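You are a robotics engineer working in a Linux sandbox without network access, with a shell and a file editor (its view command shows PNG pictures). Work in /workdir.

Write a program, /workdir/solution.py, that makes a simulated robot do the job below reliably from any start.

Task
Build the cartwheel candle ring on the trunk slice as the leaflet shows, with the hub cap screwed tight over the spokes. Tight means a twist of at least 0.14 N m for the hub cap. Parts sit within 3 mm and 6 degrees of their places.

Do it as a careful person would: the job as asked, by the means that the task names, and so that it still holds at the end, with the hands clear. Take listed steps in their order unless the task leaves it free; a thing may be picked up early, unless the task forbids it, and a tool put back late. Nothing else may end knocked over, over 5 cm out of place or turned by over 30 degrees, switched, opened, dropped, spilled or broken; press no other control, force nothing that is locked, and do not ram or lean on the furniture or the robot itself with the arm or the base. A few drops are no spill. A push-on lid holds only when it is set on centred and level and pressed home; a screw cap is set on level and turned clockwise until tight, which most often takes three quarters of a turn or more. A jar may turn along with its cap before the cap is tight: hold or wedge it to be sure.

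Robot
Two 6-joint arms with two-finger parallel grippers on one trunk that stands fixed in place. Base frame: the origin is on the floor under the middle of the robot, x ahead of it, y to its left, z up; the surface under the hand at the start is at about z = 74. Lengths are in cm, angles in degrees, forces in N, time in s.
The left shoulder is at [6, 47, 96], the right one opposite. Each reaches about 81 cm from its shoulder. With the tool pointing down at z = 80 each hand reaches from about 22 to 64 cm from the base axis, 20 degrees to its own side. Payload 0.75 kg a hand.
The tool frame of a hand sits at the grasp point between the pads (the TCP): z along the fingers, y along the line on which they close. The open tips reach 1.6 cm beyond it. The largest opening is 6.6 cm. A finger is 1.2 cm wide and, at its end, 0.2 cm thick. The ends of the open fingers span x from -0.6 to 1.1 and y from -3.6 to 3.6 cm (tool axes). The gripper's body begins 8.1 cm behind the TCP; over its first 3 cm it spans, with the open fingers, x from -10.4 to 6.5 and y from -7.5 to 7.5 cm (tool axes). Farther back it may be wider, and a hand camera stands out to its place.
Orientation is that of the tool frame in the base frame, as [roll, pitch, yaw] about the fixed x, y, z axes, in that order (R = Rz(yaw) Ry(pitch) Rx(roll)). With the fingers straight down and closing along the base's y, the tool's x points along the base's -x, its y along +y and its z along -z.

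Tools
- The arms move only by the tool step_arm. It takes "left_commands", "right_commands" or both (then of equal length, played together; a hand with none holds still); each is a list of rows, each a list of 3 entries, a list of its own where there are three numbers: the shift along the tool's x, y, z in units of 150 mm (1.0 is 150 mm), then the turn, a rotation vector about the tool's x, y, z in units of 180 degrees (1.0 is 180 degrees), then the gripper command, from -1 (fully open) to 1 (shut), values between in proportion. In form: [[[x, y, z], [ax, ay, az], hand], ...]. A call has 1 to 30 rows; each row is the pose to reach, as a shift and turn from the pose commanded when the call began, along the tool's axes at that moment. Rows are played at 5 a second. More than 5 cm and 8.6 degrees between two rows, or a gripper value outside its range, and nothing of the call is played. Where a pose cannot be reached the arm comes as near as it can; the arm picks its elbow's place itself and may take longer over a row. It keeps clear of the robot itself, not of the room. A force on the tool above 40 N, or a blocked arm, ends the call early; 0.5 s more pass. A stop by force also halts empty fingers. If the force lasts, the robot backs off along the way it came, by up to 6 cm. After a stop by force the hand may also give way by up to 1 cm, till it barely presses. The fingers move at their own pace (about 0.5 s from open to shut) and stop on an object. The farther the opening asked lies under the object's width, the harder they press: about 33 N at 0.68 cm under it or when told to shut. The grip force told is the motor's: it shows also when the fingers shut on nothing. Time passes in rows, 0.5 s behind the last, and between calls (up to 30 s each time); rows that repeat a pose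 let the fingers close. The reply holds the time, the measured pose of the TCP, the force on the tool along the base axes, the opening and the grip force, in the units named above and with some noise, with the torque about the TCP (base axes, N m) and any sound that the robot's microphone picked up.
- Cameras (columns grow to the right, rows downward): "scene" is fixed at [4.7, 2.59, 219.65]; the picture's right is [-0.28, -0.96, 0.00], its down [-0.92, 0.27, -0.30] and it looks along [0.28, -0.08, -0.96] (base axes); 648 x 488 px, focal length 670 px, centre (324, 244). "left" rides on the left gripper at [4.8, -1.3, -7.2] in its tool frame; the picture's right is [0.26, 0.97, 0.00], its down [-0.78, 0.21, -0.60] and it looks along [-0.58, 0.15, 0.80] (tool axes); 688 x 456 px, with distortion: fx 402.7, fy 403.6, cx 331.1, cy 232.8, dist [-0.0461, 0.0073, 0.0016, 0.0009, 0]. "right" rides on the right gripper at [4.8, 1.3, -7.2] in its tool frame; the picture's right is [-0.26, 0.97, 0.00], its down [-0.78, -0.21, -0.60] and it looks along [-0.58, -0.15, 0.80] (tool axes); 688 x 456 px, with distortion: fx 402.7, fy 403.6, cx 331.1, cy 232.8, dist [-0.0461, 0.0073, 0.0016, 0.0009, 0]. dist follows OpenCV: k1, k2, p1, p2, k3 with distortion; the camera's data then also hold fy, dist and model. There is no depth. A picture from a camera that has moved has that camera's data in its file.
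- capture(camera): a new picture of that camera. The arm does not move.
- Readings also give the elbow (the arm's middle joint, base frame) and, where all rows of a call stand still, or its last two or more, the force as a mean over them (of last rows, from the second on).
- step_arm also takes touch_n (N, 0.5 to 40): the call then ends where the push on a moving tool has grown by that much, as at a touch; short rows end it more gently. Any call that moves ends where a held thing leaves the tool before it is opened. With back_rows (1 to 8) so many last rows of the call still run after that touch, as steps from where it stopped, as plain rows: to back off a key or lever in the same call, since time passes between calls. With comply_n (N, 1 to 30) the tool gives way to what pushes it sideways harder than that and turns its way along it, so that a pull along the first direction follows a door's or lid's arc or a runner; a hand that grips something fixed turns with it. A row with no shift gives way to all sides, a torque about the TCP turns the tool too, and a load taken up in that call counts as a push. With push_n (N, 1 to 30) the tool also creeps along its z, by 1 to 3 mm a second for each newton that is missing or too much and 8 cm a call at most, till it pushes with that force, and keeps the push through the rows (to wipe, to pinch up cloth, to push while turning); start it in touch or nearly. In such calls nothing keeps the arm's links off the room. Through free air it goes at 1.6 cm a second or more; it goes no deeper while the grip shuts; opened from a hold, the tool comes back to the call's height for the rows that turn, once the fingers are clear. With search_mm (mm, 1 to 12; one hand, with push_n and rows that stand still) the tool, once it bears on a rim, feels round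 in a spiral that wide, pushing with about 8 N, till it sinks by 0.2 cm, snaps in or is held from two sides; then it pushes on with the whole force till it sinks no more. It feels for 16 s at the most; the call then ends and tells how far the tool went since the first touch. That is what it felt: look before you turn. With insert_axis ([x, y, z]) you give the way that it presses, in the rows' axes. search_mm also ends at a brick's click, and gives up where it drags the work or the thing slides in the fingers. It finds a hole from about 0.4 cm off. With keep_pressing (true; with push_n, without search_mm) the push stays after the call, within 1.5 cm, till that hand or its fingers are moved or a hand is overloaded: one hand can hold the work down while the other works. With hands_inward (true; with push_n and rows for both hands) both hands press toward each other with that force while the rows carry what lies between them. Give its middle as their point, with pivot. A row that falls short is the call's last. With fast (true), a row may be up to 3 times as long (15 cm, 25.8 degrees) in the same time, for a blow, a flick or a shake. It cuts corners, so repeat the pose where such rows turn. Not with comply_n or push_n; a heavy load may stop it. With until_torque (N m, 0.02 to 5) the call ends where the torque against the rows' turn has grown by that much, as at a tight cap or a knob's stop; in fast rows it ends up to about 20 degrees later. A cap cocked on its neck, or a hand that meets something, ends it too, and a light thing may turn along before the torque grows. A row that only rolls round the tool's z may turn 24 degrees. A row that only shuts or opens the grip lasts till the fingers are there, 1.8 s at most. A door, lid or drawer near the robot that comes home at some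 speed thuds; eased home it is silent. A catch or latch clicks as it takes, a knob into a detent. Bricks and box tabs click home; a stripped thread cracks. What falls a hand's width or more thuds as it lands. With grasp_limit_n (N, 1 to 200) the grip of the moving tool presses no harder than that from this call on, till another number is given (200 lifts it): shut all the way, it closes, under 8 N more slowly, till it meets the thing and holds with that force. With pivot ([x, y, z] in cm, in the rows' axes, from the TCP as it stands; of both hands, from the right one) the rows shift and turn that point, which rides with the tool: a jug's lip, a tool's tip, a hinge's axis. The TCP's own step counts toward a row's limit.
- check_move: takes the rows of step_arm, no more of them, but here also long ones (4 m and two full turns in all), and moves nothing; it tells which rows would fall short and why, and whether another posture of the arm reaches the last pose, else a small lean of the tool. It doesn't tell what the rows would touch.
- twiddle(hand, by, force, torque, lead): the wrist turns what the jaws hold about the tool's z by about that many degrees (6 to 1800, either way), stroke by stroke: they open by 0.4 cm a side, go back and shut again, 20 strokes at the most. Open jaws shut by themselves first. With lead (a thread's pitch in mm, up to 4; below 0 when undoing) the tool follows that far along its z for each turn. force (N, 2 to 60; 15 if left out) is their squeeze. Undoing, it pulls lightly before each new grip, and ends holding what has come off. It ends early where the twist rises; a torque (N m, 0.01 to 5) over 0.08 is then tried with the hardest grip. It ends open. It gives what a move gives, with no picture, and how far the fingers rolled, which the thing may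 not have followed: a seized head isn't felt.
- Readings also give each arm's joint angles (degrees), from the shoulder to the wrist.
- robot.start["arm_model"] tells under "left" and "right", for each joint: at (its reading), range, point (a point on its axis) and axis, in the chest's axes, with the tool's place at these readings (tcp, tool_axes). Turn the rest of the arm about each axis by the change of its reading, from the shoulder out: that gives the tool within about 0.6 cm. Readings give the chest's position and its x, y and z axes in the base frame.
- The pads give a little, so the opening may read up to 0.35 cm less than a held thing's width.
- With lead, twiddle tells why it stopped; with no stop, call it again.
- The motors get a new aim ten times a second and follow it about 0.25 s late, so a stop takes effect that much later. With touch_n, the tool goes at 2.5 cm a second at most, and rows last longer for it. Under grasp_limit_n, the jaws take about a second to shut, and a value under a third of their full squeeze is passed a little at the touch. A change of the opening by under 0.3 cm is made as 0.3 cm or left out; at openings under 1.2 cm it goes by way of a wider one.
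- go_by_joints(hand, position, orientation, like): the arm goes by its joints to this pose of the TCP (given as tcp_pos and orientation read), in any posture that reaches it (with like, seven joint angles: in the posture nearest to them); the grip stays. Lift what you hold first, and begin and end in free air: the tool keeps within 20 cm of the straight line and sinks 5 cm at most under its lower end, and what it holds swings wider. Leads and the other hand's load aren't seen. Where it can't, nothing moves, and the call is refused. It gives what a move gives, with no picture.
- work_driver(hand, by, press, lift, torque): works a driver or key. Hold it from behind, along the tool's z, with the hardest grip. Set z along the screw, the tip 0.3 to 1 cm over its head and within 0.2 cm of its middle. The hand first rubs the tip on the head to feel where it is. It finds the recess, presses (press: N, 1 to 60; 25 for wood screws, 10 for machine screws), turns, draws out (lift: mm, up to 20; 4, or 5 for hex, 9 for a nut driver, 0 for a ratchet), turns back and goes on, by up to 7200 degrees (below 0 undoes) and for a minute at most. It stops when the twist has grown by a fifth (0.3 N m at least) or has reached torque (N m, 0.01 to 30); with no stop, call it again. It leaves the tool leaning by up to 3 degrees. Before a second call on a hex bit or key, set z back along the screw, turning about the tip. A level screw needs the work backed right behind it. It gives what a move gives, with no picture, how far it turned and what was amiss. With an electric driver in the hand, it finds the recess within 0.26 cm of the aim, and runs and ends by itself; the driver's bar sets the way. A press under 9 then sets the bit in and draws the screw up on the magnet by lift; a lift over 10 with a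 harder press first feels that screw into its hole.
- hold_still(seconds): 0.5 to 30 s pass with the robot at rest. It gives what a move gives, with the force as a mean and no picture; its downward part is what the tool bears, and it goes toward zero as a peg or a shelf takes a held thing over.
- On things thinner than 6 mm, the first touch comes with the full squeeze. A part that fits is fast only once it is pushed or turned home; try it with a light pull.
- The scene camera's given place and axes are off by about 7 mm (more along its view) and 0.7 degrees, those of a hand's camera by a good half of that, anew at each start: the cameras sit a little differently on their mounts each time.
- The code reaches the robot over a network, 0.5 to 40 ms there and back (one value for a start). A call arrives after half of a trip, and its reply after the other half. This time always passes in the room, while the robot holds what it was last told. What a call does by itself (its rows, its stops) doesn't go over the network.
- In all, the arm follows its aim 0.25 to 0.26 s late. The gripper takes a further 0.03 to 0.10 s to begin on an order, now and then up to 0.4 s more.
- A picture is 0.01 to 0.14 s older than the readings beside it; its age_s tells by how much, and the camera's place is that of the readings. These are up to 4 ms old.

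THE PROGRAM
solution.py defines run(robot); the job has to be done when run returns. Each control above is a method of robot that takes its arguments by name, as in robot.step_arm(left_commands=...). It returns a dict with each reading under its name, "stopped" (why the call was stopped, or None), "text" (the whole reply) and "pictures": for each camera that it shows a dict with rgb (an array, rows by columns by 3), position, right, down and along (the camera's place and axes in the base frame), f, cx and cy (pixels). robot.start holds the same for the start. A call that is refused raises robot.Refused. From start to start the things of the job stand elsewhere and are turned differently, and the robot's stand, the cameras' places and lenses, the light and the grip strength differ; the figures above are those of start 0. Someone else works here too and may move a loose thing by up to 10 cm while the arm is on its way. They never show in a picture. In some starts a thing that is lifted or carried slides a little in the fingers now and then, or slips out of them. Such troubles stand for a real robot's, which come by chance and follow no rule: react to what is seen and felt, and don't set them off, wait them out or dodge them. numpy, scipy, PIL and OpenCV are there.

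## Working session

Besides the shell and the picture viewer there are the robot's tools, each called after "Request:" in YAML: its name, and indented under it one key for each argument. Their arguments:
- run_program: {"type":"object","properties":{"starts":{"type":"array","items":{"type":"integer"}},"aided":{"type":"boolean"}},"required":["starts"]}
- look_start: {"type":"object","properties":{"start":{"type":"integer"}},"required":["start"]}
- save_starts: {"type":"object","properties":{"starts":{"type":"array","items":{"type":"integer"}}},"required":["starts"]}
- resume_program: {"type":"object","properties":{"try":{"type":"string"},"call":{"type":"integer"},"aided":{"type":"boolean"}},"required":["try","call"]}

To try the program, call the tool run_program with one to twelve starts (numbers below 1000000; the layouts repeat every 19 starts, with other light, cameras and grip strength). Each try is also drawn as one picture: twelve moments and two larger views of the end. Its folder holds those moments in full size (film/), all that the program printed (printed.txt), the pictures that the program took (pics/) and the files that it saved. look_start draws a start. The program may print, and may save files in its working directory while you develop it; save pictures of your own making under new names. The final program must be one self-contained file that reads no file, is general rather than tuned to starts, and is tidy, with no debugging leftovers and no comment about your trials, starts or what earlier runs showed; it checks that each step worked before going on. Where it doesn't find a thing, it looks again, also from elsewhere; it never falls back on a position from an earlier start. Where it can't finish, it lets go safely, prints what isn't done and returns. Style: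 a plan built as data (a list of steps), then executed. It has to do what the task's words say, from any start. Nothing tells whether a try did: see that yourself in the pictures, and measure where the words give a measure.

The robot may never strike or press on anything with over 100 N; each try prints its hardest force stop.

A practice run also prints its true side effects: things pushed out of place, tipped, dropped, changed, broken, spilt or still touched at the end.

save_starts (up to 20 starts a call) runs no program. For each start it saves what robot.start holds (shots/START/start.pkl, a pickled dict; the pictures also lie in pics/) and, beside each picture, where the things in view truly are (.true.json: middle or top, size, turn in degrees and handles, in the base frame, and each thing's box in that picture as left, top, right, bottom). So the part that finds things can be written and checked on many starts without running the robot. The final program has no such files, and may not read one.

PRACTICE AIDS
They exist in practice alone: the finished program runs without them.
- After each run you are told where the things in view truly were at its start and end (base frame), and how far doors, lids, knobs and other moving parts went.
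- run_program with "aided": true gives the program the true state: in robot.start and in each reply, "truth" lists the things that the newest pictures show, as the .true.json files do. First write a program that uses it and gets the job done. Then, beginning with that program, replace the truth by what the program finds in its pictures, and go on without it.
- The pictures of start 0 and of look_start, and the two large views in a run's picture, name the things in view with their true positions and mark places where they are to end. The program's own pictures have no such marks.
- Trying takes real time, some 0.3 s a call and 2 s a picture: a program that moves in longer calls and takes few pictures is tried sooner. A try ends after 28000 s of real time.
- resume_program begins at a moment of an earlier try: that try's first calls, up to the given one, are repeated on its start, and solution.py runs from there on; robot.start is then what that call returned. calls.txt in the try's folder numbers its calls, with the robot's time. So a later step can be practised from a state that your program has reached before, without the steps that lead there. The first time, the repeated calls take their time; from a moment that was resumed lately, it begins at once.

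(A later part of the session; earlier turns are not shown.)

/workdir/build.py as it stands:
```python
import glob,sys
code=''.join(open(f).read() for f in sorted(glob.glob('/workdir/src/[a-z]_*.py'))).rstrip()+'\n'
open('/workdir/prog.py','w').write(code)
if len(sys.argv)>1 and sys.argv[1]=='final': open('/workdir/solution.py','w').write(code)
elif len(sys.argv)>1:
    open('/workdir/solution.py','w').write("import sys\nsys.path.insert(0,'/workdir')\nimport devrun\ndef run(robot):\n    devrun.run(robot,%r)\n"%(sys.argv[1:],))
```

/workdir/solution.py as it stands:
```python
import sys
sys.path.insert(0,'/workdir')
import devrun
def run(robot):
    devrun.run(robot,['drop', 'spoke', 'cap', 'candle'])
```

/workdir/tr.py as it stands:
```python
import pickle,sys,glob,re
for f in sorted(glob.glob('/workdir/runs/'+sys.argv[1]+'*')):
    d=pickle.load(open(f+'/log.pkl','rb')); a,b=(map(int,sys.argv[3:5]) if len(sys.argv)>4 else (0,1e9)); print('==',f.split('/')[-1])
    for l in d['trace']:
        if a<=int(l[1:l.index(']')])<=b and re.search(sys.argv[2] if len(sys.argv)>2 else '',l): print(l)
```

Request:
run_program:
  starts: [60,62,65,66,68,69,72,74,76,78]

```text
start 60: the program ran to its end; ended at 1225 s after 748 calls; force stops 0; side effects: none; picture: runs/029_start60/film.png
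truly, at the start (base frame, cm): trunk slice middle [49.3, -9.6, 77.5], turned -92.0 degrees; rim piece middle [33.6, 20.8, 76.0], turned 0.0 degrees; red candle middle [27.8, -15.4, 77.6], turned -78.0 degrees; rim piece middle [46.9, 26.3, 76.0], turned 0.0 degrees; red candle middle [45.9, -56.6, 77.6], turned -62.0 degrees; rim piece middle [62.7, 28.4, 76.0], turned 7.0 degrees; red candle middle [40.4, -35.8, 77.6], turned -159.0 degrees; wheel spoke middle [45.5, -29.9, 74.6], turned -161.0 degrees; wheel spoke middle [36.5, -57.9, 74.6], turned 76.0 degrees; wheel spoke middle [47.2, -40.2, 74.6], turned 117.0 degrees; wheel spoke middle [32.5, -35.6, 74.6], turned -108.0 degrees; wheel spoke middle [59.7, -29.2, 74.6], turned -10.0 degrees; wheel spoke middle [55.3, -54.2, 74.6], turned -82.0 degrees; hub cap middle [71.4, -37.5, 75.3], turned -140.0 degrees
truly, at the end (base frame, cm): trunk slice middle [42.4, -2.6, 77.5], turned -84.0 degrees; rim piece middle [36.9, 4.9, 79.4], turned 126.0 degrees; red candle middle [37.7, -13.3, 83.2], turned -88.0 degrees; rim piece middle [38.7, -11.1, 79.4], turned -114.0 degrees; red candle middle [54.1, -1.3, 83.2], turned -145.0 degrees; rim piece middle [51.6, -1.6, 79.4], turned 6.0 degrees; red candle middle [35.4, 7.0, 83.2], turned -169.0 degrees; wheel spoke middle [36.9, -6.6, 79.0], turned -144.0 degrees; wheel spoke middle [41.7, 4.1, 79.0], turned -84.0 degrees; wheel spoke middle [48.6, -5.3, 79.0], turned 156.0 degrees; wheel spoke middle [36.2, 0.2, 79.0], turned 156.0 degrees; wheel spoke middle [43.1, -9.3, 79.0], turned 96.0 degrees; wheel spoke middle [47.8, 1.4, 79.0], turned 36.0 degrees; hub cap middle [42.4, -2.6, 81.0], turned 69.0 degrees
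{'spoke': (2, 0.3), 'hub cap': (1, 0.55), 'candle': (3, 0.15)}
   [120] STOP stopped in row 8 (left hand): the held thing left the tool; the commanded pose is now the measured one
   [134] STOP stopped in row 8 (left hand): the held thing left the tool; the commanded pose is now the measured one
   [148] STOP stopped in row 7 (left hand): the held thing left the tool; the commanded pose is now the measured one
   [162] STOP stopped in row 8 (left hand): the held thing left the tool; the commanded pose is now the measured one
fit spoke 2 of 6: the right arm was stopped: injected drop
fit hub cap 1 of 1: the hub cap has been moved
fit hub cap 1 of 1: the right arm was stopped: injected drop
   [628] STOP stopped in row 16 (right hand): the torque grew by the amount asked; the commanded pose is now the measured one
   [637] STOP stopped in row 6 (right hand): the torque grew by the amount asked; the commanded pose is now the measured one
fit candle 3 of 3: the right arm was stopped: injected drop
the candle ring is built
calls 748 pics 206 simt 1225 real 1179 cpu 60

start 62: the program ran to its end; ended at 1061 s after 672 calls; force stops 0; side effects: none; picture: runs/029_start62/film.png
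truly, at the start (base frame, cm): trunk slice middle [51.1, 1.6, 77.5], turned -87.0 degrees; rim piece middle [33.6, 34.2, 76.0], turned 2.0 degrees; red candle middle [51.6, -44.9, 77.6], turned 102.0 degrees; rim piece middle [44.5, 31.6, 76.0], turned -3.0 degrees; red candle middle [37.6, -38.0, 77.6], turned -101.0 degrees; rim piece middle [61.4, 31.8, 76.0], turned -14.0 degrees; red candle middle [45.8, -40.3, 77.6], turned -165.0 degrees; wheel spoke middle [37.7, -26.1, 74.6], turned -99.0 degrees; wheel spoke middle [50.3, -23.8, 74.6], turned 137.0 degrees; wheel spoke middle [31.0, -26.9, 74.6], turned 97.0 degrees; wheel spoke middle [54.5, -33.5, 74.6], turned -167.0 degrees; wheel spoke middle [42.9, -50.6, 74.6], turned 26.0 degrees; wheel spoke middle [67.7, -24.7, 74.6], turned -151.0 degrees; hub cap middle [71.5, -41.6, 75.3], turned 2.0 degrees
truly, at the end (base frame, cm): trunk slice middle [40.8, -3.1, 77.5], turned -91.0 degrees; rim piece middle [50.1, -3.1, 79.4], turned -1.0 degrees; red candle middle [56.4, -15.1, 75.1], turned 138.0 degrees; rim piece middle [36.3, 5.1, 79.4], turned 119.0 degrees; red candle middle [34.8, -13.2, 83.2], turned -72.0 degrees; rim piece middle [36.1, -11.0, 79.4], turned -121.0 degrees; red candle middle [35.0, 7.3, 83.2], turned -166.0 degrees; wheel spoke middle [34.9, -6.3, 79.0], turned -150.0 degrees; wheel spoke middle [46.7, -6.5, 79.0], turned 150.0 degrees; wheel spoke middle [35.0, 0.5, 79.0], turned 149.0 degrees; wheel spoke middle [40.7, -9.8, 79.0], turned -90.0 degrees; wheel spoke middle [40.9, 3.8, 79.0], turned 89.0 degrees; wheel spoke middle [46.7, 0.3, 79.0], turned -151.0 degrees; hub cap middle [40.8, -3.1, 81.0], turned 102.0 degrees
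{'spoke': (4, 0.3), 'hub cap': (1, 0.3), 'candle': (2, 0.55)}
   [101] STOP stopped in row 6 (left hand): the held thing left the tool; the commanded pose is now the measured one
fit rim piece 2 of 3: the left arm was stopped: stopped in row 6 (left hand): the held thing left the tool; the commanded pose is now the measured one
   [182] STOP stopped in row 9 (right hand): the held thing left the tool; the commanded pose is now the measured one
   [195] STOP stopped in row 13 (right hand): the held thing left the tool; the commanded pose is now the measured one
fit spoke 4 of 6: the right arm was stopped: injected drop
fit hub cap 1 of 1: the right arm was stopped: injected drop
   [562] STOP stopped in row 14 (right hand): the torque grew by the amount asked; the commanded pose is now the measured one
   [571] STOP stopped in row 8 (right hand): the torque grew by the amount asked; the commanded pose is now the measured one
fit candle 2 of 3: the right arm was stopped: injected drop
fit candle 3 of 3: the slice cannot be brought within reach for a candle
fit candle 3 of 3: the slice cannot be brought within reach for a candle
fit candle 3 of 3: the slice cannot be brought within reach for a candle
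fit candle 3 of 3: the slice cannot be brought within reach for a candle
fit candle 3 of 3: the slice cannot be brought within reach for a candle
fit candle 3 of 3: the slice cannot be brought within reach for a candle
fit candle 3 of 3: the slice cannot be brought within reach for a candle
fit candle 3 of 3: the slice cannot be brought within reach for a candle
fit candle 3 of 3: the slice cannot be brought within reach for a candle
fit candle 3 of 3: the slice cannot be brought within reach for a candle
not done: fit candle 3 of 3, check the candles
calls 672 pics 195 simt 1061 real 1056 cpu 73

start 65: the program ran to its end; ended at 1080 s after 676 calls; force stops 0; side effects: none; picture: runs/029_start65/film.png
truly, at the start (base frame, cm): trunk slice middle [44.1, 4.0, 77.5], turned 5.0 degrees; rim piece middle [28.3, 39.5, 76.0], turned 176.0 degrees; red candle middle [23.4, -33.5, 77.6], turned 128.0 degrees; rim piece middle [40.1, 38.9, 76.0], turned 3.0 degrees; red candle middle [53.6, -41.6, 77.6], turned -40.0 degrees; rim piece middle [52.3, 43.7, 76.0], turned 172.0 degrees; red candle middle [37.6, -35.7, 77.6], turned -152.0 degrees; wheel spoke middle [23.4, -21.8, 74.6], turned 79.0 degrees; wheel spoke middle [28.4, -28.9, 74.6], turned -105.0 degrees; wheel spoke middle [43.7, -23.6, 74.6], turned -101.0 degrees; wheel spoke middle [29.9, -41.3, 74.6], turned -116.0 degrees; wheel spoke middle [51.4, -28.7, 74.6], turned -125.0 degrees; wheel spoke middle [69.0, -37.0, 74.6], turned 149.0 degrees; hub cap middle [64.4, -24.0, 75.3], turned 13.0 degrees
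truly, at the end (base frame, cm): trunk slice middle [37.3, -1.7, 77.5], turned 1.0 degrees; rim piece middle [45.4, -6.3, 79.4], turned -29.0 degrees; red candle middle [37.1, 10.2, 83.2], turned 9.0 degrees; rim piece middle [29.3, -6.5, 79.4], turned -149.0 degrees; red candle middle [47.6, -7.5, 83.2], turned -10.0 degrees; rim piece middle [37.1, 7.6, 79.4], turned 91.0 degrees; red candle middle [27.1, -7.8, 83.2], turned -106.0 degrees; wheel spoke middle [40.8, -7.5, 79.0], turned -59.0 degrees; wheel spoke middle [33.8, 4.2, 79.0], turned -59.0 degrees; wheel spoke middle [34.0, -7.6, 79.0], turned -120.0 degrees; wheel spoke middle [30.5, -1.8, 79.0], turned -179.0 degrees; wheel spoke middle [40.6, 4.2, 79.0], turned -119.0 degrees; wheel spoke middle [44.1, -1.6, 79.0], turned -179.0 degrees; hub cap middle [37.3, -1.7, 81.0], turned 18.0 degrees
{'spoke': (5, 0.3), 'hub cap': (1, 1.0), 'candle': (2, 0.15)}
fit rim piece 3 of 3: the rim piece has been moved
fit spoke 5 of 6: the right arm was stopped: injected drop
fit hub cap 1 of 1: the right arm was stopped: injected drop
   [559] STOP stopped in row 15 (right hand): the torque grew by the amount asked; the commanded pose is now the measured one
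   [568] STOP stopped in row 4 (right hand): the torque grew by the amount asked; the commanded pose is now the measured one
fit candle 2 of 3: the right arm was stopped: injected drop
the candle ring is built
calls 676 pics 201 simt 1080 real 1081 cpu 51

start 66: the program ran to its end; ended at 1130 s after 564 calls; force stops 0; side effects: none; picture: runs/029_start66/film.png
truly, at the start (base frame, cm): trunk slice middle [53.0, -10.0, 77.5], turned -90.0 degrees; rim piece middle [38.1, 24.8, 76.0], turned 1.0 degrees; red candle middle [39.9, -48.8, 77.6], turned 43.0 degrees; rim piece middle [52.5, 23.3, 76.0], turned -6.0 degrees; red candle middle [62.6, -41.4, 77.6], turned 174.0 degrees; rim piece middle [64.6, 23.1, 76.0], turned 4.0 degrees; red candle middle [71.1, -30.3, 77.6], turned 31.0 degrees; wheel spoke middle [45.2, -62.8, 74.6], turned -166.0 degrees; wheel spoke middle [68.0, -36.8, 74.6], turned -175.0 degrees; wheel spoke middle [34.2, -7.5, 74.6], turned 86.0 degrees; wheel spoke middle [61.0, -31.3, 74.6], turned 18.0 degrees; wheel spoke middle [55.2, -55.5, 74.6], turned 3.0 degrees; wheel spoke middle [46.8, -32.0, 74.6], turned 62.0 degrees; hub cap middle [37.8, -40.1, 75.3], turned 82.0 degrees
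truly, at the end (base frame, cm): trunk slice middle [41.3, -3.8, 77.5], turned -90.0 degrees; rim piece middle [36.7, -11.8, 79.4], turned -120.0 degrees; red candle middle [39.9, -48.8, 77.6], turned 43.0 degrees; rim piece middle [36.8, 4.3, 79.4], turned 120.0 degrees; red candle middle [62.6, -41.4, 77.6], turned 174.0 degrees; rim piece middle [50.7, -3.8, 79.4], turned 0.0 degrees; red candle middle [71.1, -30.3, 77.6], turned 31.0 degrees; wheel spoke middle [47.3, -7.2, 79.0], turned 150.0 degrees; wheel spoke middle [41.4, 3.0, 79.0], turned -90.0 degrees; wheel spoke middle [47.2, -0.4, 79.0], turned 30.0 degrees; wheel spoke middle [51.4, -17.2, 74.6], turned 28.0 degrees; wheel spoke middle [41.4, -10.5, 79.0], turned 90.0 degrees; wheel spoke middle [35.5, -7.1, 79.0], turned 29.0 degrees; hub cap middle [37.8, -40.1, 75.3], turned 82.0 degrees
{'spoke': (1, 0.55), 'hub cap': (1, 0.3), 'candle': (1, 0.3)}
fit rim piece 1 of 3: the rim piece has been moved
   [134] STOP stopped in row 11 (right hand): the held thing left the tool; the commanded pose is now the measured one
   [149] STOP stopped in row 10 (left hand): the held thing left the tool; the commanded pose is now the measured one
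   [163] STOP stopped in row 10 (left hand): the held thing left the tool; the commanded pose is now the measured one
   [177] STOP stopped in row 10 (left hand): the held thing left the tool; the commanded pose is now the measured one
   [191] STOP stopped in row 8 (left hand): the held thing left the tool; the commanded pose is now the measured one
   [205] STOP stopped in row 6 (left hand): the held thing left the tool; the commanded pose is now the measured one
   [216] STOP stopped in row 7 (left hand): the held thing left the tool; the commanded pose is now the measured one
   [228] STOP stopped in row 8 (left hand): the held thing left the tool; the commanded pose is now the measured one
   [240] STOP stopped in row 6 (left hand): the held thing left the tool; the commanded pose is now the measured one
   [252] STOP stopped in row 7 (left hand): the held thing left the tool; the commanded pose is now the measured one
fit spoke 1 of 6: the right arm was stopped: injected drop
fit spoke 6 of 6: the slice cannot be brought within reach for a spoke
fit spoke 6 of 6: the slice cannot be brought within reach for a spoke
fit spoke 6 of 6: the slice cannot be brought within reach for a spoke
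fit spoke 6 of 6: the slice cannot be brought within reach for a spoke
fit spoke 6 of 6: the slice cannot be brought within reach for a spoke
fit spoke 6 of 6: the slice cannot be brought within reach for a spoke
fit spoke 6 of 6: the slice cannot be brought within reach for a spoke
fit spoke 6 of 6: the slice cannot be brought within reach for a spoke
fit spoke 6 of 6: the slice cannot be brought within reach for a spoke
fit spoke 6 of 6: the slice cannot be brought within reach for a spoke
not done: fit spoke 6 of 6, fit hub cap 1 of 1, tighten the hub cap, fit candle 1 of 3, fit candle 2 of 3, fit candle 3 of 3, check the candles
calls 564 pics 157 simt 1130 real 1175 cpu 362

start 68: the program ran to its end; ended at 1103 s after 679 calls; force stops 0; side effects: none; picture: runs/029_start68/film.png
truly, at the start (base frame, cm): trunk slice middle [48.0, -10.0, 77.5], turned -90.0 degrees; rim piece middle [34.4, 24.3, 76.0], turned -1.0 degrees; red candle middle [50.5, -56.0, 77.6], turned -122.0 degrees; rim piece middle [45.2, 19.6, 76.0], turned 3.0 degrees; red candle middle [43.5, -41.4, 77.6], turned 85.0 degrees; rim piece middle [61.4, 25.9, 76.0], turned -174.0 degrees; red candle middle [47.0, -50.1, 77.6], turned 108.0 degrees; wheel spoke middle [32.1, -37.6, 74.6], turned 98.0 degrees; wheel spoke middle [29.6, -8.7, 74.6], turned -86.0 degrees; wheel spoke middle [36.5, -48.4, 74.6], turned -4.0 degrees; wheel spoke middle [68.7, -39.4, 74.6], turned -143.0 degrees; wheel spoke middle [63.4, -58.4, 74.6], turned 126.0 degrees; wheel spoke middle [54.4, -40.4, 74.6], turned -42.0 degrees; hub cap middle [40.4, -55.9, 75.3], turned -10.0 degrees; leaflet middle [78.5, -4.6, 87.3], turned -89.0 degrees
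truly, at the end (base frame, cm): trunk slice middle [42.8, -4.1, 77.5], turned -87.0 degrees; rim piece middle [38.5, -12.4, 79.4], turned -117.0 degrees; red candle middle [50.5, -56.0, 77.6], turned -122.0 degrees; rim piece middle [52.0, -3.7, 79.4], turned 3.0 degrees; red candle middle [39.1, -34.1, 75.1], turned 33.0 degrees; rim piece middle [37.7, 3.6, 79.4], turned 123.0 degrees; red candle middle [47.1, -50.3, 77.6], turned 81.0 degrees; wheel spoke middle [48.4, -0.5, 79.0], turned -147.0 degrees; wheel spoke middle [36.8, -1.1, 79.0], turned -27.0 degrees; wheel spoke middle [43.1, -10.9, 79.0], turned 93.0 degrees; wheel spoke middle [42.5, 2.6, 79.0], turned -87.0 degrees; wheel spoke middle [48.8, -7.2, 79.0], turned 153.0 degrees; wheel spoke middle [37.1, -7.8, 79.0], turned 33.0 degrees; hub cap middle [48.6, -42.9, 75.6], turned 138.0 degrees
{'spoke': (1, 1.0), 'hub cap': (1, 0.3), 'candle': (3, 0.15)}
   [136] STOP stopped in row 8 (left hand): the held thing left the tool; the commanded pose is now the measured one
   [148] STOP stopped in row 8 (left hand): the held thing left the tool; the commanded pose is now the measured one
   [162] STOP stopped in row 8 (left hand): the held thing left the tool; the commanded pose is now the measured one
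   [176] STOP stopped in row 6 (left hand): the held thing left the tool; the commanded pose is now the measured one
   [187] STOP stopped in row 9 (left hand): the held thing left the tool; the commanded pose is now the measured one
   [198] STOP stopped in row 11 (left hand): the held thing left the tool; the commanded pose is now the measured one
fit spoke 1 of 6: the right arm was stopped: injected drop
fit spoke 1 of 6: the spoke has been moved
fit hub cap 1 of 1: the right arm was stopped: injected drop
fit hub cap 1 of 1: no hub cap is to be found
not done: fit hub cap 1 of 1, tighten the hub cap, fit candle 1 of 3, fit candle 2 of 3, fit candle 3 of 3, check the candles
calls 679 pics 220 simt 1103 real 907 cpu 81

start 69: the program ran to its end; ended at 985 s after 628 calls; force stops 0; side effects: none; picture: runs/029_start69/film.png
truly, at the start (base frame, cm): trunk slice middle [49.5, 4.7, 77.5], turned -95.0 degrees; rim piece middle [32.1, 35.9, 76.0], turned 0.0 degrees; red candle middle [57.1, -48.4, 77.6], turned -122.0 degrees; rim piece middle [46.2, 37.0, 76.0], turned -8.0 degrees; red candle middle [42.3, -23.8, 77.6], turned -153.0 degrees; rim piece middle [59.2, 39.5, 76.0], turned -173.0 degrees; red candle middle [40.0, -16.1, 77.6], turned -91.0 degrees; wheel spoke middle [27.2, -7.5, 74.6], turned -94.0 degrees; wheel spoke middle [34.5, -35.6, 74.6], turned 115.0 degrees; wheel spoke middle [46.1, -35.4, 74.6], turned 1.0 degrees; wheel spoke middle [68.5, -27.2, 74.6], turned 9.0 degrees; wheel spoke middle [42.5, -43.1, 74.6], turned 128.0 degrees; wheel spoke middle [55.2, -23.8, 74.6], turned 54.0 degrees; hub cap middle [69.1, -39.8, 75.3], turned -141.0 degrees
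truly, at the end (base frame, cm): trunk slice middle [39.2, -2.9, 77.5], turned -95.0 degrees; rim piece middle [34.0, -10.5, 79.4], turned -125.0 degrees; red candle middle [51.1, -3.8, 83.2], turned -63.0 degrees; rim piece middle [48.5, -3.6, 79.4], turned -5.0 degrees; red candle middle [32.5, -12.6, 83.2], turned -129.0 degrees; rim piece middle [35.2, 5.5, 79.4], turned 116.0 degrees; red candle middle [59.4, -20.2, 75.1], turned -30.0 degrees; wheel spoke middle [33.2, -5.7, 79.0], turned 25.0 degrees; wheel spoke middle [44.8, -6.7, 79.0], turned 146.0 degrees; wheel spoke middle [45.4, 0.1, 79.0], turned 25.0 degrees; wheel spoke middle [39.8, 3.9, 79.0], turned 86.0 degrees; wheel spoke middle [33.7, 1.0, 79.0], turned -34.0 degrees; wheel spoke middle [38.7, -9.6, 79.0], turned 85.0 degrees; hub cap middle [39.2, -2.9, 81.0], turned -54.0 degrees
{'spoke': (5, 0.55), 'hub cap': (1, 1.0), 'candle': (2, 0.55)}
fit spoke 5 of 6: the right arm was stopped: injected drop
fit hub cap 1 of 1: the right arm was stopped: injected drop
   [517] STOP stopped in row 15 (right hand): the torque grew by the amount asked; the commanded pose is now the measured one
   [526] STOP stopped in row 10 (right hand): the torque grew by the amount asked; the commanded pose is now the measured one
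fit candle 2 of 3: the right arm was stopped: injected drop
fit candle 3 of 3: the slice cannot be brought within reach for a candle
fit candle 3 of 3: the slice cannot be brought within reach for a candle
fit candle 3 of 3: the slice cannot be brought within reach for a candle
fit candle 3 of 3: the slice cannot be brought within reach for a candle
fit candle 3 of 3: the slice cannot be brought within reach for a candle
fit candle 3 of 3: the slice cannot be brought within reach for a candle
fit candle 3 of 3: the slice cannot be brought within reach for a candle
fit candle 3 of 3: the slice cannot be brought within reach for a candle
fit candle 3 of 3: the slice cannot be brought within reach for a candle
fit candle 3 of 3: the slice cannot be brought within reach for a candle
not done: fit candle 3 of 3, check the candles
calls 628 pics 183 simt 985 real 961 cpu 77

start 72: the program ran to its end; ended at 1136 s after 682 calls; force stops 0; side effects: none; picture: runs/029_start72/film.png
truly, at the start (base frame, cm): trunk slice middle [45.0, 5.3, 77.5], turned -91.0 degrees; rim piece middle [27.1, 40.2, 76.0], turned -4.0 degrees; red candle middle [23.8, 5.6, 77.6], turned -152.0 degrees; rim piece middle [40.1, 34.3, 76.0], turned 4.0 degrees; red candle middle [45.7, -15.3, 77.6], turned -70.0 degrees; rim piece middle [56.0, 38.0, 76.0], turned -14.0 degrees; red candle middle [60.2, -15.1, 77.6], turned -111.0 degrees; wheel spoke middle [46.6, -38.4, 74.6], turned 170.0 degrees; wheel spoke middle [31.1, -48.3, 74.6], turned -132.0 degrees; wheel spoke middle [53.5, -20.1, 74.6], turned 1.0 degrees; wheel spoke middle [29.1, -17.0, 74.6], turned -167.0 degrees; wheel spoke middle [39.0, -29.3, 74.6], turned 2.0 degrees; wheel spoke middle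 [68.3, -24.8, 74.6], turned -165.0 degrees; hub cap middle [26.8, -32.0, 75.3], turned 15.0 degrees
truly, at the end (base frame, cm): trunk slice middle [41.5, -2.3, 77.5], turned -87.0 degrees; rim piece middle [50.8, -1.7, 79.4], turned 3.0 degrees; red candle middle [36.2, -12.9, 83.2], turned -148.0 degrees; rim piece middle [37.3, -10.6, 79.4], turned -117.0 degrees; red candle middle [35.0, 7.6, 83.2], turned -39.0 degrees; rim piece middle [36.4, 5.5, 79.4], turned 123.0 degrees; red candle middle [47.7, -3.2, 79.6], turned -94.0 degrees; wheel spoke middle [35.1, 1.0, 79.6], turned 153.0 degrees; wheel spoke middle [41.1, 4.6, 79.0], turned 93.0 degrees; wheel spoke middle [41.9, -9.0, 79.0], turned 93.0 degrees; wheel spoke middle [35.8, -5.9, 79.0], turned -147.0 degrees; wheel spoke middle [47.6, -5.3, 79.0], turned -26.0 degrees; wheel spoke middle [47.1, 1.4, 79.0], turned -146.0 degrees; hub cap middle [41.5, -2.3, 81.0], turned 14.0 degrees
{'spoke': (4, 1.0), 'hub cap': (1, 0.3), 'candle': (2, 0.55)}
fit rim piece 1 of 3: the rim piece has been moved
fit spoke 4 of 6: the right arm was stopped: injected drop
fit hub cap 1 of 1: the right arm was stopped: injected drop
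   [573] STOP stopped in row 15 (right hand): the torque grew by the amount asked; the commanded pose is now the measured one
   [582] STOP stopped in row 9 (right hand): the torque grew by the amount asked; the commanded pose is now the measured one
fit candle 2 of 3: the right arm was stopped: injected drop
fit candle 3 of 3: the slice cannot be brought within reach for a candle
fit candle 3 of 3: the slice cannot be brought within reach for a candle
fit candle 3 of 3: the slice cannot be brought within reach for a candle
fit candle 3 of 3: the slice cannot be brought within reach for a candle
fit candle 3 of 3: the slice cannot be brought within reach for a candle
fit candle 3 of 3: the slice cannot be brought within reach for a candle
fit candle 3 of 3: the slice cannot be brought within reach for a candle
fit candle 3 of 3: the slice cannot be brought within reach for a candle
fit candle 3 of 3: the slice cannot be brought within reach for a candle
fit candle 3 of 3: the slice cannot be brought within reach for a candle
not done: fit candle 3 of 3, check the candles
calls 682 pics 199 simt 1136 real 1164 cpu 76

start 74: the program ran to its end; ended at 1308 s after 835 calls; force stops 0; side effects: none; picture: runs/029_start74/film.png
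truly, at the start (base frame, cm): trunk slice middle [60.1, -6.6, 77.5], turned -85.0 degrees; rim piece middle [42.5, 25.8, 76.0], turned -4.0 degrees; red candle middle [43.3, -42.6, 77.6], turned 123.0 degrees; rim piece middle [56.3, 27.4, 76.0], turned 14.0 degrees; red candle middle [37.9, -47.0, 77.6], turned 130.0 degrees; rim piece middle [71.9, 29.6, 76.0], turned -171.0 degrees; red candle middle [38.9, -13.2, 77.6], turned 62.0 degrees; wheel spoke middle [61.9, -40.0, 74.6], turned 5.0 degrees; wheel spoke middle [41.3, -32.3, 74.6], turned 169.0 degrees; wheel spoke middle [42.4, -28.1, 74.6], turned -6.0 degrees; wheel spoke middle [69.3, -30.5, 74.6], turned -58.0 degrees; wheel spoke middle [59.1, -32.3, 74.6], turned -159.0 degrees; wheel spoke middle [50.2, -49.3, 74.6], turned -72.0 degrees; hub cap middle [74.9, -49.7, 75.3], turned 99.0 degrees
truly, at the end (base frame, cm): trunk slice middle [44.8, -5.5, 77.5], turned -89.0 degrees; rim piece middle [54.2, -5.4, 79.4], turned 1.0 degrees; red candle middle [39.1, -15.8, 83.2], turned 169.0 degrees; rim piece middle [40.3, -13.6, 79.4], turned -119.0 degrees; red candle middle [56.7, -5.4, 83.2], turned -122.0 degrees; rim piece middle [40.1, 2.5, 79.4], turned 121.0 degrees; red candle middle [38.8, 4.8, 83.2], turned -94.0 degrees; wheel spoke middle [44.8, 1.3, 79.0], turned 91.0 degrees; wheel spoke middle [50.7, -8.8, 79.0], turned 151.0 degrees; wheel spoke middle [39.1, -8.9, 79.0], turned 31.0 degrees; wheel spoke middle [50.7, -2.1, 79.0], turned 31.0 degrees; wheel spoke middle [45.0, -12.2, 79.0], turned -89.0 degrees; wheel spoke middle [39.0, -2.2, 79.0], turned -30.0 degrees; hub cap middle [44.8, -5.5, 81.0], turned -56.0 degrees
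{'spoke': (2, 0.55), 'hub cap': (1, 0.3), 'candle': (2, 0.3)}
   [118] STOP stopped in row 11 (right hand): the held thing left the tool; the commanded pose is now the measured one
   [146] STOP stopped in row 9 (left hand): the held thing left the tool; the commanded pose is now the measured one
   [160] STOP stopped in row 8 (left hand): the held thing left the tool; the commanded pose is now the measured one
   [194] STOP stopped in row 7 (left hand): the held thing left the tool; the commanded pose is now the measured one
   [208] STOP stopped in row 9 (left hand): the held thing left the tool; the commanded pose is now the measured one
   [220] STOP stopped in row 9 (left hand): the held thing left the tool; the commanded pose is now the measured one
   [263] STOP stopped in row 11 (left hand): the held thing left the tool; the commanded pose is now the measured one
fit rim piece 3 of 3: the rim piece has slipped too far to reach its seat
fit spoke 2 of 6: the right arm was stopped: injected drop
fit spoke 2 of 6: the spoke lies elsewhere now
fit hub cap 1 of 1: the right arm was stopped: injected drop
   [716] STOP stopped in row 16 (right hand): the torque grew by the amount asked; the commanded pose is now the measured one
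   [725] STOP stopped in row 22 (right hand): the torque grew by the amount asked; the commanded pose is now the measured one
fit candle 2 of 3: the right arm was stopped: injected drop
the candle ring is built
calls 835 pics 221 simt 1308 real 1248 cpu 62

start 76: the program ran to its end; ended at 974 s after 606 calls; force stops 0; side effects: none; picture: runs/029_start76/film.png
truly, at the start (base frame, cm): trunk slice middle [44.0, -5.4, 77.5], turned 1.0 degrees; rim piece middle [28.2, 26.9, 76.0], turned -4.0 degrees; red candle middle [50.1, -55.9, 77.6], turned -132.0 degrees; rim piece middle [39.5, 25.2, 76.0], turned 0.0 degrees; red candle middle [39.6, -50.1, 77.6], turned -131.0 degrees; rim piece middle [54.8, 24.3, 76.0], turned 11.0 degrees; red candle middle [55.0, -26.7, 77.6], turned -114.0 degrees; wheel spoke middle [25.6, -27.0, 74.6], turned -175.0 degrees; wheel spoke middle [42.2, -30.7, 74.6], turned 91.0 degrees; wheel spoke middle [35.1, -36.8, 74.6], turned -110.0 degrees; wheel spoke middle [48.6, -34.7, 74.6], turned -112.0 degrees; wheel spoke middle [27.2, -39.5, 74.6], turned 55.0 degrees; wheel spoke middle [63.7, -47.2, 74.6], turned -1.0 degrees; hub cap middle [67.6, -37.3, 75.3], turned 157.0 degrees; leaflet middle [73.2, -0.8, 87.3], turned -88.0 degrees
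truly, at the end (base frame, cm): trunk slice middle [38.0, -1.5, 77.5], turned 9.0 degrees; rim piece middle [30.7, -7.3, 79.4], turned -141.0 degrees; red candle middle [36.1, 10.2, 83.2], turned -91.0 degrees; rim piece middle [36.5, 7.7, 79.4], turned 99.0 degrees; red candle middle [49.0, -5.7, 83.2], turned -93.0 degrees; rim piece middle [46.6, -4.8, 79.4], turned -21.0 degrees; red candle middle [28.8, -8.9, 83.2], turned -75.0 degrees; wheel spoke middle [40.4, 4.8, 79.0], turned 69.0 degrees; wheel spoke middle [35.6, -7.8, 79.0], turned 69.0 degrees; wheel spoke middle [33.7, 3.8, 79.0], turned -51.0 degrees; wheel spoke middle [31.2, -2.5, 79.0], turned -171.0 degrees; wheel spoke middle [42.2, -6.8, 79.0], turned 129.0 degrees; wheel spoke middle [44.6, -0.4, 79.0], turned 9.0 degrees; hub cap middle [38.0, -1.5, 80.9], turned 175.0 degrees
{'spoke': (4, 0.3), 'hub cap': (1, 0.3), 'candle': (3, 1.0)}
fit rim piece 2 of 3: the rim piece has been moved
fit spoke 4 of 6: the right arm was stopped: injected drop
fit hub cap 1 of 1: the right arm was stopped: injected drop
   [508] STOP stopped in row 17 (right hand): the torque grew by the amount asked; the commanded pose is now the measured one
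   [517] STOP stopped in row 18 (right hand): the torque grew by the amount asked; the commanded pose is now the measured one
fit candle 3 of 3: the right arm was stopped: injected drop
the candle ring is built
calls 606 pics 174 simt 974 real 937 cpu 45

start 78: the program ran to its end; ended at 882 s after 555 calls; force stops 0; side effects: none; picture: runs/029_start78/film.png
truly, at the start (base frame, cm): trunk slice middle [38.0, 6.4, 77.5], turned 178.0 degrees; rim piece middle [27.4, 41.2, 76.0], turned -176.0 degrees; red candle middle [26.6, -20.2, 77.6], turned 134.0 degrees; rim piece middle [38.5, 39.5, 76.0], turned -3.0 degrees; red candle middle [51.0, -33.3, 77.6], turned -99.0 degrees; rim piece middle [53.8, 36.2, 76.0], turned -19.0 degrees; red candle middle [34.1, -28.7, 77.6], turned 142.0 degrees; wheel spoke middle [39.5, -13.8, 74.6], turned 9.0 degrees; wheel spoke middle [40.7, -36.2, 74.6], turned -168.0 degrees; wheel spoke middle [52.3, -14.7, 74.6], turned 151.0 degrees; wheel spoke middle [62.8, -37.7, 74.6], turned -122.0 degrees; wheel spoke middle [41.1, -23.6, 74.6], turned -16.0 degrees; wheel spoke middle [54.3, -28.4, 74.6], turned 168.0 degrees; hub cap middle [27.5, -46.0, 75.3], turned 6.0 degrees
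truly, at the end (base frame, cm): trunk slice middle [35.5, 0.1, 77.5], turned -179.0 degrees; rim piece middle [27.4, 4.7, 79.4], turned 151.0 degrees; red candle middle [64.1, -48.0, 75.1], turned -59.0 degrees; rim piece middle [43.5, 4.9, 79.4], turned 31.0 degrees; red candle middle [35.7, -11.7, 83.2], turned -97.0 degrees; rim piece middle [35.7, -9.2, 79.4], turned -89.0 degrees; red candle middle [25.2, 5.9, 83.2], turned -172.0 degrees; wheel spoke middle [32.3, -5.8, 79.0], turned 61.0 degrees; wheel spoke middle [39.0, -5.7, 79.0], turned -59.0 degrees; wheel spoke middle [28.8, 0.1, 79.0], turned -180.0 degrees; wheel spoke middle [32.1, 5.9, 79.0], turned -59.0 degrees; wheel spoke middle [38.8, 6.0, 79.0], turned 60.0 degrees; wheel spoke middle [42.4, 0.2, 79.0], turned 1.0 degrees; hub cap middle [35.5, 0.1, 81.0], turned 68.0 degrees
{'spoke': (2, 0.3), 'hub cap': (1, 0.3), 'candle': (1, 1.0)}
fit spoke 2 of 6: the right arm was stopped: injected drop
fit hub cap 1 of 1: the right arm was stopped: injected drop
   [442] STOP stopped in row 15 (right hand): the torque grew by the amount asked; the commanded pose is now the measured one
   [451] STOP stopped in row 6 (right hand): the torque grew by the amount asked; the commanded pose is now the measured one
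fit candle 1 of 3: the right arm was stopped: injected drop
fit candle 3 of 3: the slice cannot be brought within reach for a candle
fit candle 3 of 3: the slice cannot be brought within reach for a candle
fit candle 3 of 3: the slice cannot be brought within reach for a candle
fit candle 3 of 3: the slice cannot be brought within reach for a candle
fit candle 3 of 3: the slice cannot be brought within reach for a candle
fit candle 3 of 3: the slice cannot be brought within reach for a candle
fit candle 3 of 3: the slice cannot be brought within reach for a candle
fit candle 3 of 3: the slice cannot be brought within reach for a candle
fit candle 3 of 3: the slice cannot be brought within reach for a candle
fit candle 3 of 3: the slice cannot be brought within reach for a candle
not done: fit candle 3 of 3, check the candles
calls 555 pics 160 simt 882 real 900 cpu 74
```

```bash
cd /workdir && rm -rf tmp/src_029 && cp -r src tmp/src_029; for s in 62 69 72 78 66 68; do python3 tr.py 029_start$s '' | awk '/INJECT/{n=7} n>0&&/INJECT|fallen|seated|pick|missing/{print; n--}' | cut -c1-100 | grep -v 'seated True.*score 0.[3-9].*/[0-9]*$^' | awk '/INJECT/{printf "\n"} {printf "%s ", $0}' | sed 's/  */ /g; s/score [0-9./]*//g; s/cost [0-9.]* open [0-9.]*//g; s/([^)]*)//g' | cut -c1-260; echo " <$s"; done
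```

```text
[323] INJECT spoke 0.3 [ 34.57 -22.33 86.15] [334] HUNT missing False [334] pick spoke right [ 32. -25.] tilt 0  [367] seated True   [367] pick spoke right [ 67. -25.] tilt -16  [420] seated True   [420] pick spoke right [ 42. -51.] tilt -8  
[491] INJECT hub cap 0.3 [ 55.85 -26.5 86.83] [502] HUNT missing False [502] pick hub cap right [ 56. -31.] tilt 0  [525] seated True   [577] seated True   [577] pick candle right [ 37. -38.] tilt 0  [600] seated True   
[608] INJECT candle 0.55 [ 52.69 -14.93 89.36] [618] HUNT fallen [ 53.62 -18.04 75.19] lean 89 [618] HUNT missing False [618] pick candle right [ 45. -41.] tilt -16  [643] seated True   
 <62

[323] INJECT spoke 0.55 [54.84 -8.84 90.14] [334] HUNT missing False [334] pick spoke right [ 59. -10.] tilt -16  [366] seated True   [366] pick spoke right [ 42. -44.] tilt 0  [390] seated True   [390] pick hub cap right [ 69. -40.] tilt -16  
[418] INJECT hub cap 1.0 [39.54 -2.56 86.3 ] [435] seated False   [435] HUNT fallen [39.88 -3.67 80.75] lean 25 [435] HUNT missing False [435] pick hub cap right [40. -4.] tilt 0  [454] pick hub cap right [ 56. -29.] tilt 0  [480] seated True   
[563] INJECT candle 0.55 [ 57.33 -21.95 89.24] [573] HUNT fallen [ 57.77 -23.86 75.02] lean 89 [573] HUNT missing False [573] pick candle right [ 57. -49.] tilt -16  [599] seated True   
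 <69

[368] INJECT spoke 1.0 [33.64 1.93 83.78] [381] seated True   [381] HUNT missing False [381] pick spoke right [ 68. -25.] tilt -16  [415] seated True   [415] pick spoke right [ 31. -48.] tilt -8  [462] seated True   
[491] INJECT hub cap 0.3 [ 51.98 -28.34 86.94] [502] HUNT missing False [502] pick hub cap right [ 52. -33.] tilt 0  [536] seated True   [588] seated True   [588] pick candle right [24. 6.] tilt 8  [611] seated True   
[619] INJECT candle 0.55 [48.07 -0.1 91.62] [629] HUNT fallen [50.84 -3.89 78.31] lean 69 [629] HUNT missing False [629] pick candle right [ 51. -49.] tilt -16  [653] seated True   
 <72

[191] INJECT spoke 0.3 [ 48.78 -10.95 86.93] [202] HUNT fallen [ 52.5 -14.51 74.03] lean 7 [202] HUNT missing False [202] pick spoke right [ 53. -15.] tilt 0  [227] seated True   [240] pick spoke right [ 41. -23.] tilt -8  [264] seated True   
[357] INJECT hub cap 0.3 [ 36.27 -39.58 87.43] [368] HUNT missing False [368] pick hub cap right [ 34. -42.] tilt 0  [405] seated True   [457] seated True   [457] pick candle right [ 27. -20.] tilt 0  
[466] INJECT candle 1.0 [ 36.7 -11.71 87.86] [477] HUNT fallen [ 36.83 -11.87 82.78] lean 109 [477] HUNT missing False [477] pick candle right [ 34. -28.] tilt 0  [502] seated True   [502] pick candle right [ 51. -33.] tilt 0  [526] seated True   
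 <78

[348] INJECT spoke 0.55 [ 46.23 -14.79 88.23] [359] HUNT fallen None [359] HUNT missing True [359] pick spoke right [ 47. -32.] tilt 0  [383] seated True   [383] pick spoke right [ 54. -47.] tilt -8  [407] seated True   
 <66

[293] INJECT spoke 1.0 [35.53 -8.33 83.6 ] [310] seated False   [310] HUNT fallen [21.56 -3.24 76.81] lean 46 [310] HUNT missing False [310] pick spoke right [22. -3.] tilt -40  skew [330] seated False   [330] HUNT fallen [36.08 -7.35 79.76] lean 3 
[537] INJECT hub cap 0.3 [ 49.25 -46.64 87.16] [548] HUNT fallen None [548] HUNT missing True [572] HUNT fallen None [572] HUNT missing True [592] HUNT fallen None [592] HUNT missing True 
 <68
```

```bash
cd /workdir && wc -l src/*.py && ls runs | tail -15
```

```text
  123 src/a_geometry.py
  285 src/b_shapes.py
  239 src/c_vision.py
  221 src/d_arm.py
  342 src/e_bench.py
  166 src/f_planning.py
  407 src/g_handling.py
   49 src/z_run.py
 1832 total
028_start56
028_start57
028_start59
028_start61
028_start63
029_start60
029_start62
029_start65
029_start66
029_start68
029_start69
029_start72
029_start74
029_start76
029_start78
```

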